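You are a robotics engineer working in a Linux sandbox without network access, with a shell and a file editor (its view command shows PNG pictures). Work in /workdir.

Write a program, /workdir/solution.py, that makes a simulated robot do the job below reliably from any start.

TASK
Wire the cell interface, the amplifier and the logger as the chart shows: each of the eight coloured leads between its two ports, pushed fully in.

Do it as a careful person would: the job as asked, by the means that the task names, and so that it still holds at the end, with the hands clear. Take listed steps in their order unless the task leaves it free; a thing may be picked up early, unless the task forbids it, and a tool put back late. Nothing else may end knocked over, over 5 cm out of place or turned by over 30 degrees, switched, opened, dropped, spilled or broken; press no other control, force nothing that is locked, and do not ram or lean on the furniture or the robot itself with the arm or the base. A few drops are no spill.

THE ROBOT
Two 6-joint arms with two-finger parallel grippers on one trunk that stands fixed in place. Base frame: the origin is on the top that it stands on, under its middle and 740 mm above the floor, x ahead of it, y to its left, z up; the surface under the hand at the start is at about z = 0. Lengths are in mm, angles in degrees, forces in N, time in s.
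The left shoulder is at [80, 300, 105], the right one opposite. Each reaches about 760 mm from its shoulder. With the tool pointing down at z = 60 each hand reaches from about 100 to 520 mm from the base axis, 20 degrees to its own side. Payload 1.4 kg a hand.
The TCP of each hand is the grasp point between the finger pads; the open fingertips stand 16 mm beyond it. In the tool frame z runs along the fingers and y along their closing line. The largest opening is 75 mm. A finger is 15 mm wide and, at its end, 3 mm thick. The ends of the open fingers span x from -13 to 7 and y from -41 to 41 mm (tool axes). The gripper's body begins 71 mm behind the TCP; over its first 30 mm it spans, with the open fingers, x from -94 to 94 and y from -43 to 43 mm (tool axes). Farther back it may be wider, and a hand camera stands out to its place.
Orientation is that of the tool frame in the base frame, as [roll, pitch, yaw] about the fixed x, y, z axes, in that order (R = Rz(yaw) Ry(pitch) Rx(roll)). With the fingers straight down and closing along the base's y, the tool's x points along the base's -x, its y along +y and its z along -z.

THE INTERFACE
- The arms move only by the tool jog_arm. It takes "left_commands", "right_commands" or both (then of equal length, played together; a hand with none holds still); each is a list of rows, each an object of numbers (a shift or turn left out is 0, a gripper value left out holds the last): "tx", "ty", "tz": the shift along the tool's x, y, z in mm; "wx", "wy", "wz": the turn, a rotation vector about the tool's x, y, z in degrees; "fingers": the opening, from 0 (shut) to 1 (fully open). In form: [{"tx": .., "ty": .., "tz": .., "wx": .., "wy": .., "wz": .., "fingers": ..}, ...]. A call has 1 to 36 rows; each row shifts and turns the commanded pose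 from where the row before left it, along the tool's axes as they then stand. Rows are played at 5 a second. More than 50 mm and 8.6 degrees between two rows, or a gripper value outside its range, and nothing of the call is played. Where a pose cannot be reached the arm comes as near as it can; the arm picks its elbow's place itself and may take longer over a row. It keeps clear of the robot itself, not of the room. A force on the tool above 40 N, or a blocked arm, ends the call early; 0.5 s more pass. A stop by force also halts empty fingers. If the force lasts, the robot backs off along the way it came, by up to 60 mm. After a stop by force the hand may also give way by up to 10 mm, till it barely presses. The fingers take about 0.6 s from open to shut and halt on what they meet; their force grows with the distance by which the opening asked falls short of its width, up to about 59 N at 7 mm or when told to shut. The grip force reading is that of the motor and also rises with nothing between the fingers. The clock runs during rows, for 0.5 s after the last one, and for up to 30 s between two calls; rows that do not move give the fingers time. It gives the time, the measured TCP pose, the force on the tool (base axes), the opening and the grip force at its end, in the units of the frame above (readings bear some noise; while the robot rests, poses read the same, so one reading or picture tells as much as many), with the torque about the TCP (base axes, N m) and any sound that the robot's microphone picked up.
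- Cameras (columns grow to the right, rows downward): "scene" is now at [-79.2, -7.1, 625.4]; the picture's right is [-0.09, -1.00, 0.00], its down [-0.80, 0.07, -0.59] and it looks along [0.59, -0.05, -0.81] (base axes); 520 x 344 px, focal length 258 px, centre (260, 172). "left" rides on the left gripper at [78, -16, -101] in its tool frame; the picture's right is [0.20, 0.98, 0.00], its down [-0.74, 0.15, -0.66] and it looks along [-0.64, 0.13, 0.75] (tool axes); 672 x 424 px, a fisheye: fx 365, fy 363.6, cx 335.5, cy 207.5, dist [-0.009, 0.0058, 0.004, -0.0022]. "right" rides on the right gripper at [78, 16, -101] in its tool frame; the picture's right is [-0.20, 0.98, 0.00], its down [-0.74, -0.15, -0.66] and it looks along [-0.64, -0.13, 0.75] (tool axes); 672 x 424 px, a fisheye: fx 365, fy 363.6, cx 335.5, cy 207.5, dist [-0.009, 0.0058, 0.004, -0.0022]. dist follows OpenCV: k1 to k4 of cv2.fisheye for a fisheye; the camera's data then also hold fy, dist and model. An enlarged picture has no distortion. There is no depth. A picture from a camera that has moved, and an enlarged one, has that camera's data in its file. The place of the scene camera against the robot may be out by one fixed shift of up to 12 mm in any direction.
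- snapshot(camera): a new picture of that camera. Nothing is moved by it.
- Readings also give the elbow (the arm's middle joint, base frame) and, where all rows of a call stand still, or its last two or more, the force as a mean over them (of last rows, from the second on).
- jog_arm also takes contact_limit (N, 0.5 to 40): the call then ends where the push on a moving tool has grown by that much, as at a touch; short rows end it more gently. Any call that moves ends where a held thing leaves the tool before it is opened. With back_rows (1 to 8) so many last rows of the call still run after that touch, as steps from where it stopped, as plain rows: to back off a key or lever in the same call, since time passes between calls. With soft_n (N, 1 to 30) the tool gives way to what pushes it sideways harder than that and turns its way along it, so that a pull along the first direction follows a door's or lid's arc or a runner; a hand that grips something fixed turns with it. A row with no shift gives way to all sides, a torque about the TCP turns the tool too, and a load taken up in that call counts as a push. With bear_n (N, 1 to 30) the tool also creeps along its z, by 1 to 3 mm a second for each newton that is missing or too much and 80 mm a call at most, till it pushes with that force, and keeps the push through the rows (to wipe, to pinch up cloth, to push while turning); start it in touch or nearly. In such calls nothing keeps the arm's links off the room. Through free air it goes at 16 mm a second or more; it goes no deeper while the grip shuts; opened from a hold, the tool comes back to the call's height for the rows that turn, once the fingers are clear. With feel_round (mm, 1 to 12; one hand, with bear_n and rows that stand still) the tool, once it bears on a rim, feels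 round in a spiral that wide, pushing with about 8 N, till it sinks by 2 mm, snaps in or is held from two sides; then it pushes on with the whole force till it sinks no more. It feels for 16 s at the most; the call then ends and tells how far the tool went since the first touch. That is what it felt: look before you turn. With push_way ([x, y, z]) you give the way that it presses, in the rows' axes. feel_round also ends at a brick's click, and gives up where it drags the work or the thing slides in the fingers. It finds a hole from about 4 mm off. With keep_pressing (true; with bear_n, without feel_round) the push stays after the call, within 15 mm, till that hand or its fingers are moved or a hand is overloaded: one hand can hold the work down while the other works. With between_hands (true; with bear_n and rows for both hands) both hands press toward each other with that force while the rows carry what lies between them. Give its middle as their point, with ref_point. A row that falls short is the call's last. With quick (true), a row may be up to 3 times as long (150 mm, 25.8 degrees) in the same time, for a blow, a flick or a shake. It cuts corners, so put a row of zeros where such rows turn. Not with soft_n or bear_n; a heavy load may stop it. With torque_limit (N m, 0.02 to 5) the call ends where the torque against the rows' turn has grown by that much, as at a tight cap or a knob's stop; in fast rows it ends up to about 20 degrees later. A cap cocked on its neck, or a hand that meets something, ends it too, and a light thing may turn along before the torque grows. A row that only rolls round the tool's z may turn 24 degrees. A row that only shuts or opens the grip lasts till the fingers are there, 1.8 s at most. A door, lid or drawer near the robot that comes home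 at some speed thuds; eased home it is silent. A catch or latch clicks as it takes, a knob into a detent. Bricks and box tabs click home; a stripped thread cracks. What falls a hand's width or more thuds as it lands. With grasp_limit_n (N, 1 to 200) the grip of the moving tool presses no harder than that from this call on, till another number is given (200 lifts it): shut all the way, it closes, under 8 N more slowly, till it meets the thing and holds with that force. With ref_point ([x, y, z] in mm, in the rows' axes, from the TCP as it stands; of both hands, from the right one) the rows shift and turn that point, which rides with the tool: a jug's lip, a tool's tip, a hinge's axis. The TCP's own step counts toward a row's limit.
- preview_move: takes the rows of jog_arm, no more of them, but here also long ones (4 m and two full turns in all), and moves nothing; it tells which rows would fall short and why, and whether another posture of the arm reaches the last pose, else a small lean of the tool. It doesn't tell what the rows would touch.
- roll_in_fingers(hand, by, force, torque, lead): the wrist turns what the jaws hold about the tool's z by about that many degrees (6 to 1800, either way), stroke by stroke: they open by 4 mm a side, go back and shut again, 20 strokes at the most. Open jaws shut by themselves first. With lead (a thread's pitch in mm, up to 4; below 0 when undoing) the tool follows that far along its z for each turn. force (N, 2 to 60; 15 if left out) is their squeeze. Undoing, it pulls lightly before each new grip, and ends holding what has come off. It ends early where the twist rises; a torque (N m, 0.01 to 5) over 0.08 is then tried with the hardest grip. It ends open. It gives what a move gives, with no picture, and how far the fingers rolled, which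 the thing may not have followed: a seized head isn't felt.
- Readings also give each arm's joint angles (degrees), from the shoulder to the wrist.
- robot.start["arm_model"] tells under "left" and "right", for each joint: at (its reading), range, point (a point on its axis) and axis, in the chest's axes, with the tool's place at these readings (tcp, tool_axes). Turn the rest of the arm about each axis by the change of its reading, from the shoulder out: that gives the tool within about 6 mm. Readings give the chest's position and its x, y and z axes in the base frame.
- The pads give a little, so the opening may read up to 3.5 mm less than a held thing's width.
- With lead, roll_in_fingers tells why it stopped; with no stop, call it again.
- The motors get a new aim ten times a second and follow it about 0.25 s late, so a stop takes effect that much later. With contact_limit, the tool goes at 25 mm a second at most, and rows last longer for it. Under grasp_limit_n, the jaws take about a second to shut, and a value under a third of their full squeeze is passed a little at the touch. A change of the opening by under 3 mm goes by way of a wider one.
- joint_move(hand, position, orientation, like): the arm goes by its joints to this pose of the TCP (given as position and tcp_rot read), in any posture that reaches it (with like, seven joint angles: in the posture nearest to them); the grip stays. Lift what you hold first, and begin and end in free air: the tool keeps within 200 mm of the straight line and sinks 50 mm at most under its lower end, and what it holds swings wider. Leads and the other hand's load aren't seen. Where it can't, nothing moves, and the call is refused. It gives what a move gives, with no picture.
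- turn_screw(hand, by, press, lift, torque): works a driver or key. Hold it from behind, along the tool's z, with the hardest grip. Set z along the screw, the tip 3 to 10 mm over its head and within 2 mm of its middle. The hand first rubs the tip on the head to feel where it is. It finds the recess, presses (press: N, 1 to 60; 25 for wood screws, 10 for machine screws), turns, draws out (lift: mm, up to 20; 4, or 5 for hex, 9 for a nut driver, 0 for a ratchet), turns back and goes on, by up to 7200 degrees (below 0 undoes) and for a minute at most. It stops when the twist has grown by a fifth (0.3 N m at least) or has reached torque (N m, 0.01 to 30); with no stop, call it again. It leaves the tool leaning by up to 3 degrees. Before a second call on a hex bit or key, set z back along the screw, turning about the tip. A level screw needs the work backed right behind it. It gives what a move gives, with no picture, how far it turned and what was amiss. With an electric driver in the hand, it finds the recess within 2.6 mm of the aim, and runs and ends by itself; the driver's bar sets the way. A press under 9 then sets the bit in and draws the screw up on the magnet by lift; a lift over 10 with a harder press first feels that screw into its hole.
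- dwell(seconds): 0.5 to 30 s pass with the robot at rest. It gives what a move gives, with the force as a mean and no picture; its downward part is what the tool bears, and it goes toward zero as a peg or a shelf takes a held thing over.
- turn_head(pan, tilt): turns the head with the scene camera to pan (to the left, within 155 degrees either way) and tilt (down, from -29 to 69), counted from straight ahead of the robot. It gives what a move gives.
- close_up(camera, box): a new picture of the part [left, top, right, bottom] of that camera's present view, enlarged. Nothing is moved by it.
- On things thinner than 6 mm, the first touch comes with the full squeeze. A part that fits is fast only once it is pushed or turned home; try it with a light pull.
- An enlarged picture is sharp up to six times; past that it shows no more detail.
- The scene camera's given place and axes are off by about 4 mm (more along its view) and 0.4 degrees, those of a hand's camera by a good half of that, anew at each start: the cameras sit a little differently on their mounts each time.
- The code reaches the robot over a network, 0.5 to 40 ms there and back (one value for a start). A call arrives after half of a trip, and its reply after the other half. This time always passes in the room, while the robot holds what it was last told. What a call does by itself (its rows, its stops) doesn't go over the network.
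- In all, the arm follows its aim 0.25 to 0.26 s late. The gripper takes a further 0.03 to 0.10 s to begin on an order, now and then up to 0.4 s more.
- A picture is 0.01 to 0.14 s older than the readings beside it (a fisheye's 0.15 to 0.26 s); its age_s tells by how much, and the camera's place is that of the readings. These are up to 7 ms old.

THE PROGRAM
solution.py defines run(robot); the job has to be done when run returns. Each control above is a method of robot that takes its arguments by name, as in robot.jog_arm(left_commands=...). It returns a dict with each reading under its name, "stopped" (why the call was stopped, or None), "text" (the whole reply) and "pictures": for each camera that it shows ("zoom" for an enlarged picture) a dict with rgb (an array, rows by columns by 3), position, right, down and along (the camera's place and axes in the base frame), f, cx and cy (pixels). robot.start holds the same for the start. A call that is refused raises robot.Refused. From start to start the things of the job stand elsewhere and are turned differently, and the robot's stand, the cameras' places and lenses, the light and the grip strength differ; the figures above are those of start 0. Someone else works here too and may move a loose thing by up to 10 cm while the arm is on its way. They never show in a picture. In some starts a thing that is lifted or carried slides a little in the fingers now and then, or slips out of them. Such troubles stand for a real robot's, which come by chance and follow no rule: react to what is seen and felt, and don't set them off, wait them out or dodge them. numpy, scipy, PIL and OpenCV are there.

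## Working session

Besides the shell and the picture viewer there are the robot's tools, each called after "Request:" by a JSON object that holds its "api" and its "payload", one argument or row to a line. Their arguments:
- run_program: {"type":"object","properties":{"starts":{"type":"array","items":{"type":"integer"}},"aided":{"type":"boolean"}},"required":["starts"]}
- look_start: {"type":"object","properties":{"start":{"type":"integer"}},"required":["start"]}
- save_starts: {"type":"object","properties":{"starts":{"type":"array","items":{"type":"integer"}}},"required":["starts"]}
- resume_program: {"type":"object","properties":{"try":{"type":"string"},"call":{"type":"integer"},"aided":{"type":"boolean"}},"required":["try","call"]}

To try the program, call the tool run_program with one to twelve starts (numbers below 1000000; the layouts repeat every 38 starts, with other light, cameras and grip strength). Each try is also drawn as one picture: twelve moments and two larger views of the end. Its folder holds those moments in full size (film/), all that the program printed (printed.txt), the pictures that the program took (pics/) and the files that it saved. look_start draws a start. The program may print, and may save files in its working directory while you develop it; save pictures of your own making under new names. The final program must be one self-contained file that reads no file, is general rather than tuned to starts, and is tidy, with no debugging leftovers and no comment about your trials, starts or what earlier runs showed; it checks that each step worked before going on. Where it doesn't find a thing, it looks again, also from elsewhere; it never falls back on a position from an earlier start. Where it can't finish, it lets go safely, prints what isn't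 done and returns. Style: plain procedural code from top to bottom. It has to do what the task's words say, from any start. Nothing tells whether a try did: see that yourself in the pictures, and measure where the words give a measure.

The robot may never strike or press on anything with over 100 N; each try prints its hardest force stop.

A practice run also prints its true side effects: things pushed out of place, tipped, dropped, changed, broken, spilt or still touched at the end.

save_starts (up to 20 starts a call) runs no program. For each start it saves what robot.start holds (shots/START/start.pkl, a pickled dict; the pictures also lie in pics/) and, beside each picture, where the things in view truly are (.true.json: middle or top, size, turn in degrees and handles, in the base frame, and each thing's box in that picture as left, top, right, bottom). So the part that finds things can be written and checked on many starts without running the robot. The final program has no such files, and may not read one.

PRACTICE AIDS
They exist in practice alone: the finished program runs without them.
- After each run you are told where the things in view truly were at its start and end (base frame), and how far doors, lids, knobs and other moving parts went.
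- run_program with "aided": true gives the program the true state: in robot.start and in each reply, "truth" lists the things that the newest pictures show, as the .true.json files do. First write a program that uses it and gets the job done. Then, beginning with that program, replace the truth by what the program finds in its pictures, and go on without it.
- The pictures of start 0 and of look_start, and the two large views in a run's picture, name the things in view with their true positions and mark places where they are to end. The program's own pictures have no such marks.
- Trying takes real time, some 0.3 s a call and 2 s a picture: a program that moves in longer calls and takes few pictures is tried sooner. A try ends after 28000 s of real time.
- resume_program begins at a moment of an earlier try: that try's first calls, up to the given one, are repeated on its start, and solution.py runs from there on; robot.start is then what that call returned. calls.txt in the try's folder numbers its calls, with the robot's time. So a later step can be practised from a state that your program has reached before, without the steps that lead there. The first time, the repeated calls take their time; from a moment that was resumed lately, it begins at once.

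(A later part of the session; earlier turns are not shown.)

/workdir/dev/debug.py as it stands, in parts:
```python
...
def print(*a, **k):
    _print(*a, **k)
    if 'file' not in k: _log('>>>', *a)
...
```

View /workdir/tmp/a.jpg

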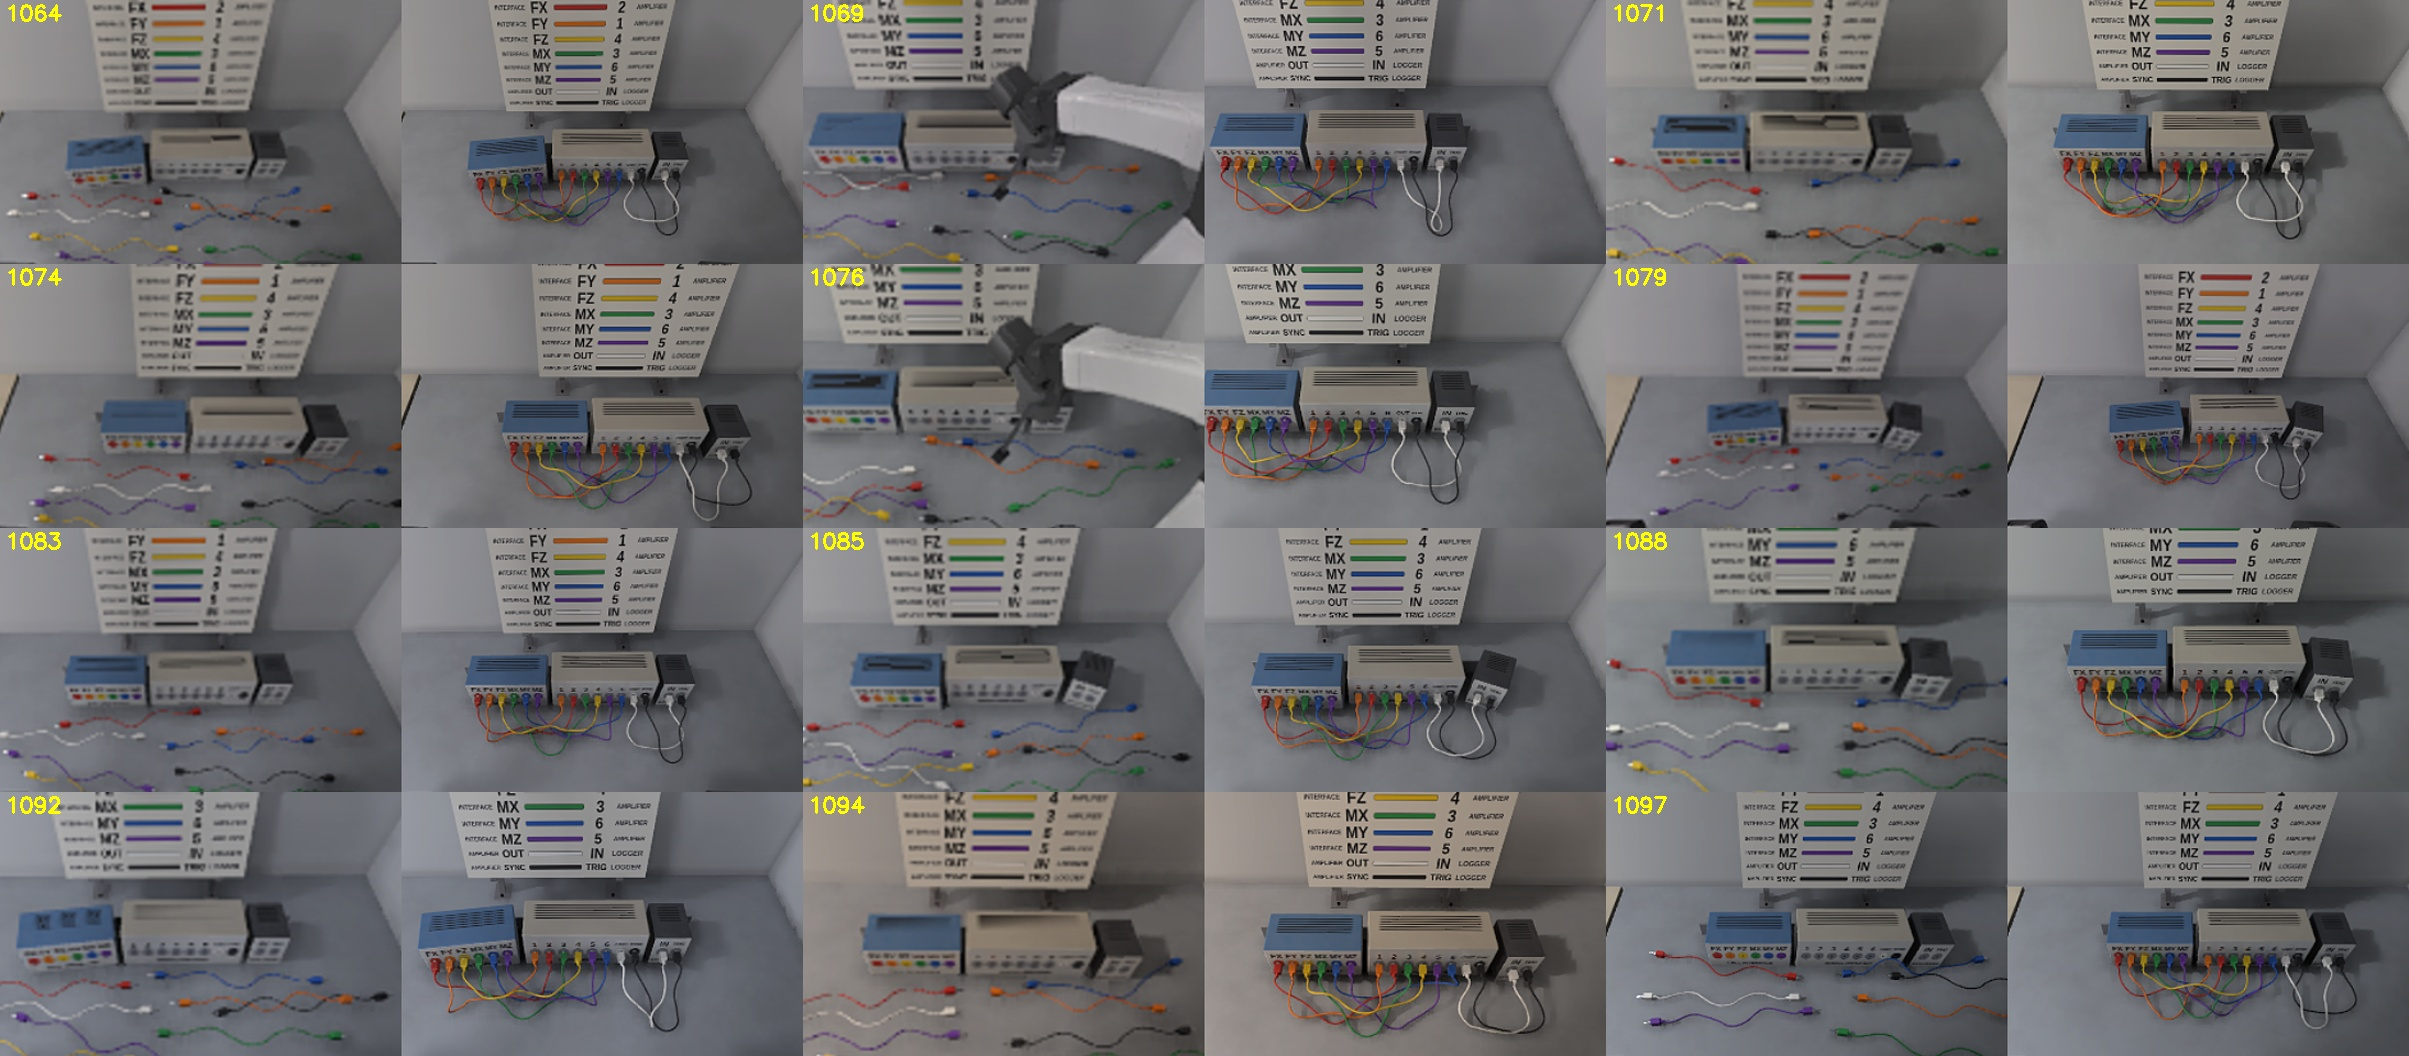

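View /workdir/tmp/b.jpg

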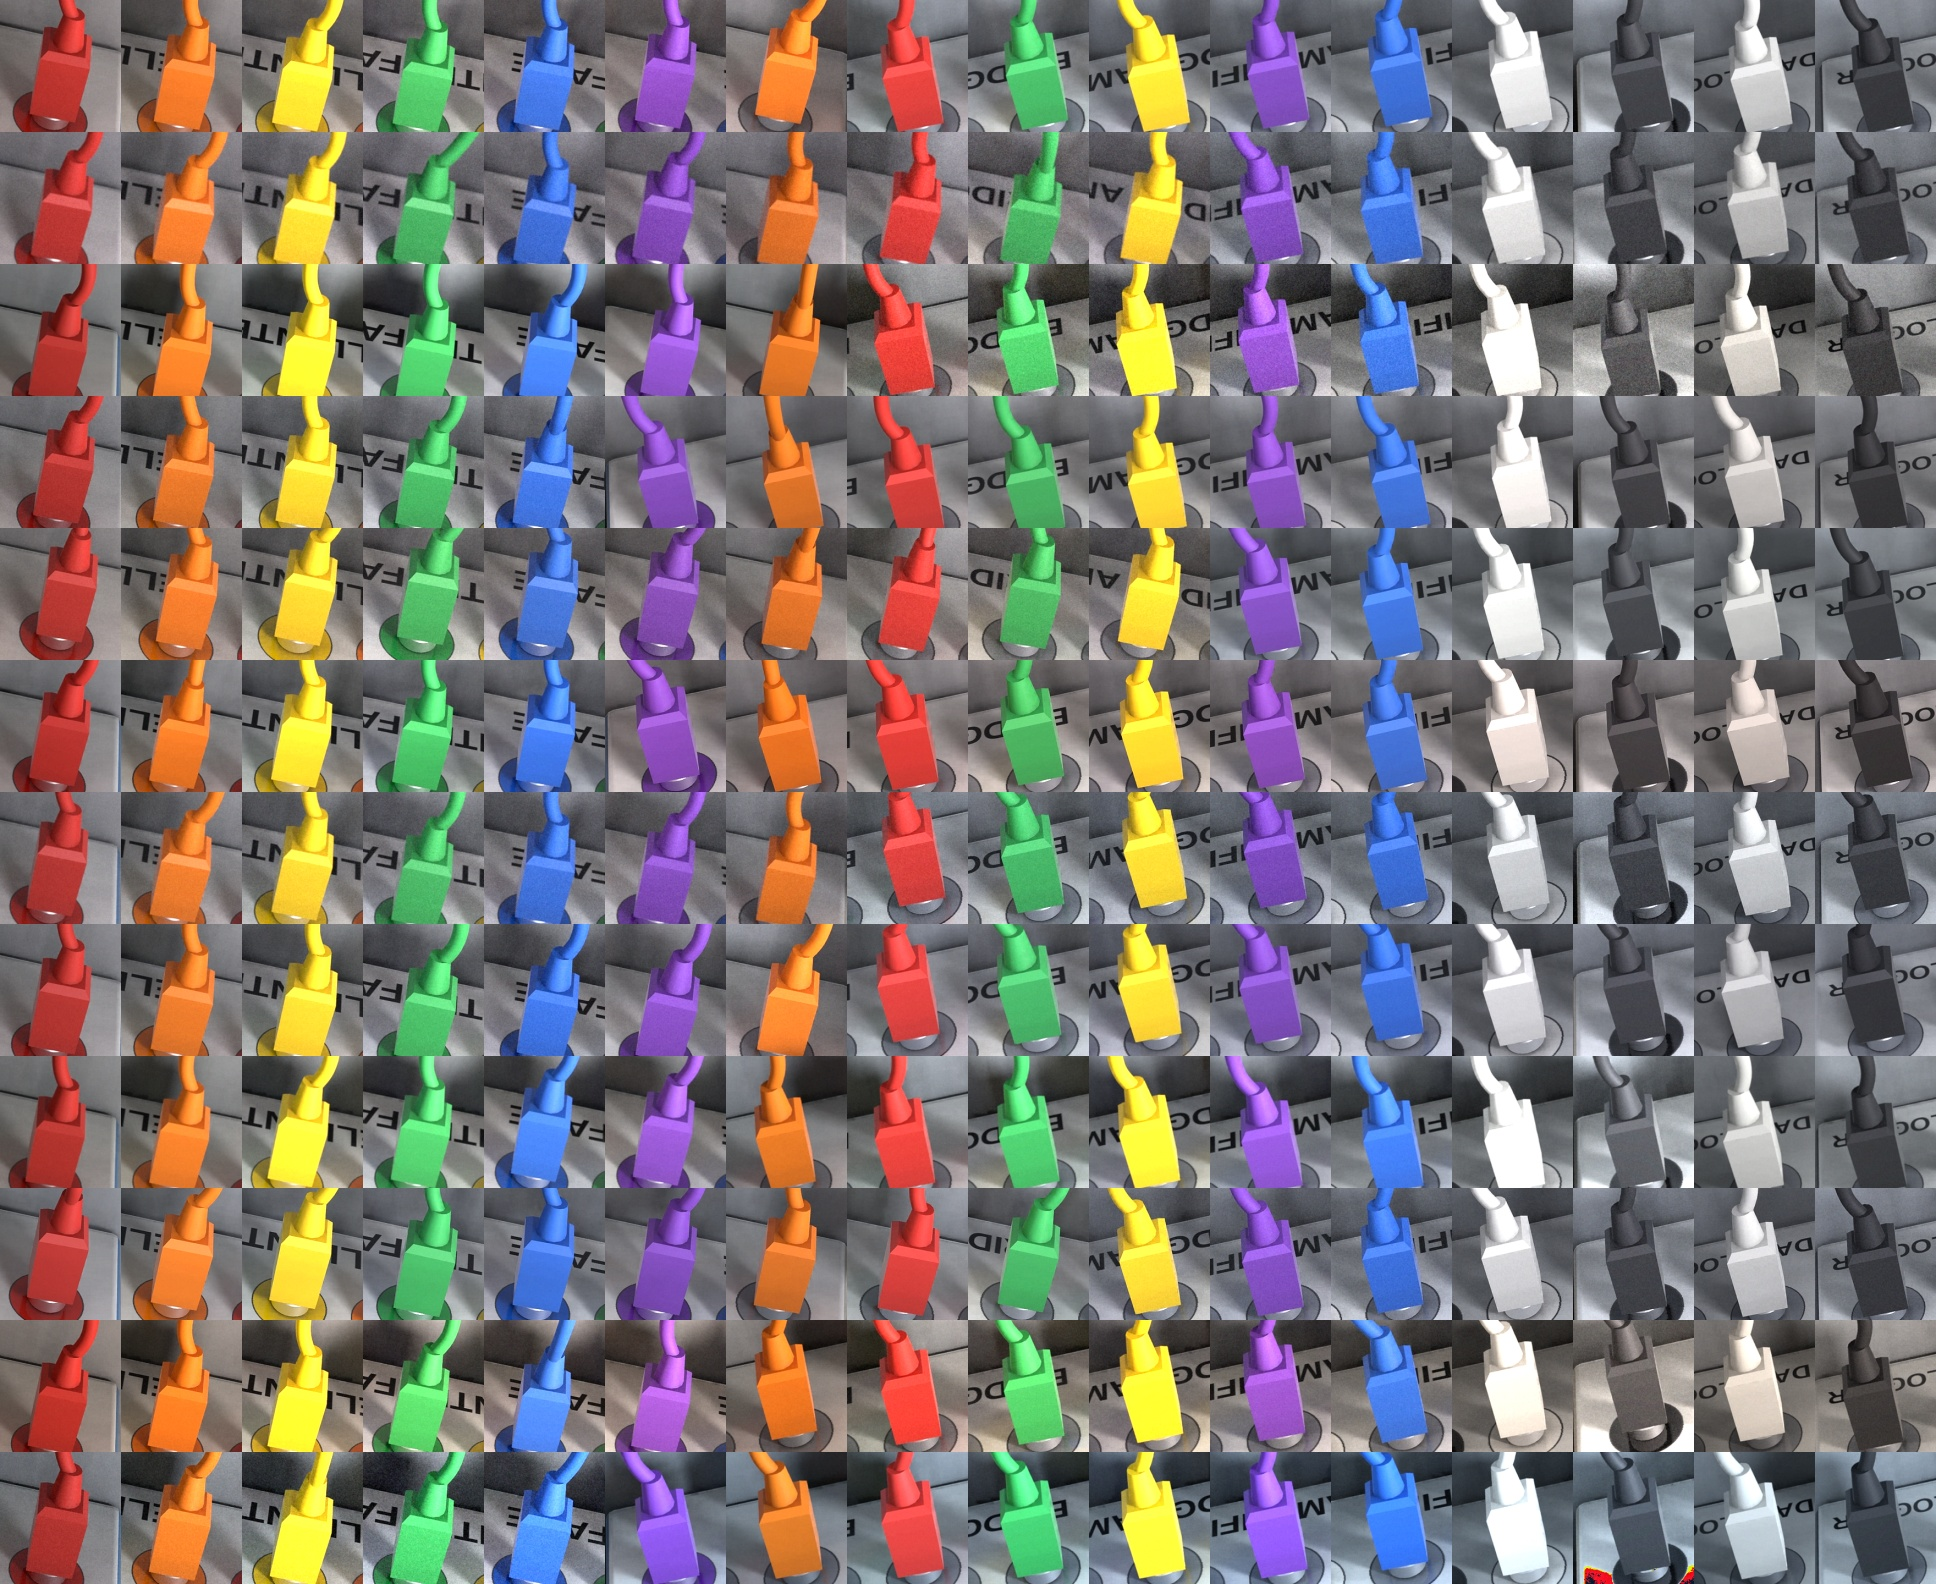

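```bash
cd /workdir && cmp solution.py tmp/solution_060.py && echo "identical to batch 060 build" && python3 -c "import ast;ast.parse(open('solution.py').read());print('parses')" && wc -l solution.py && echo "--- file reads / truth use:" && (grep -nE "\bopen\(|imread|imwrite|np\.load|pickle|truth" solution.py || echo none)
```

```text
identical to batch 060 build
parses
1844 solution.py
--- file reads / truth use:
none
```

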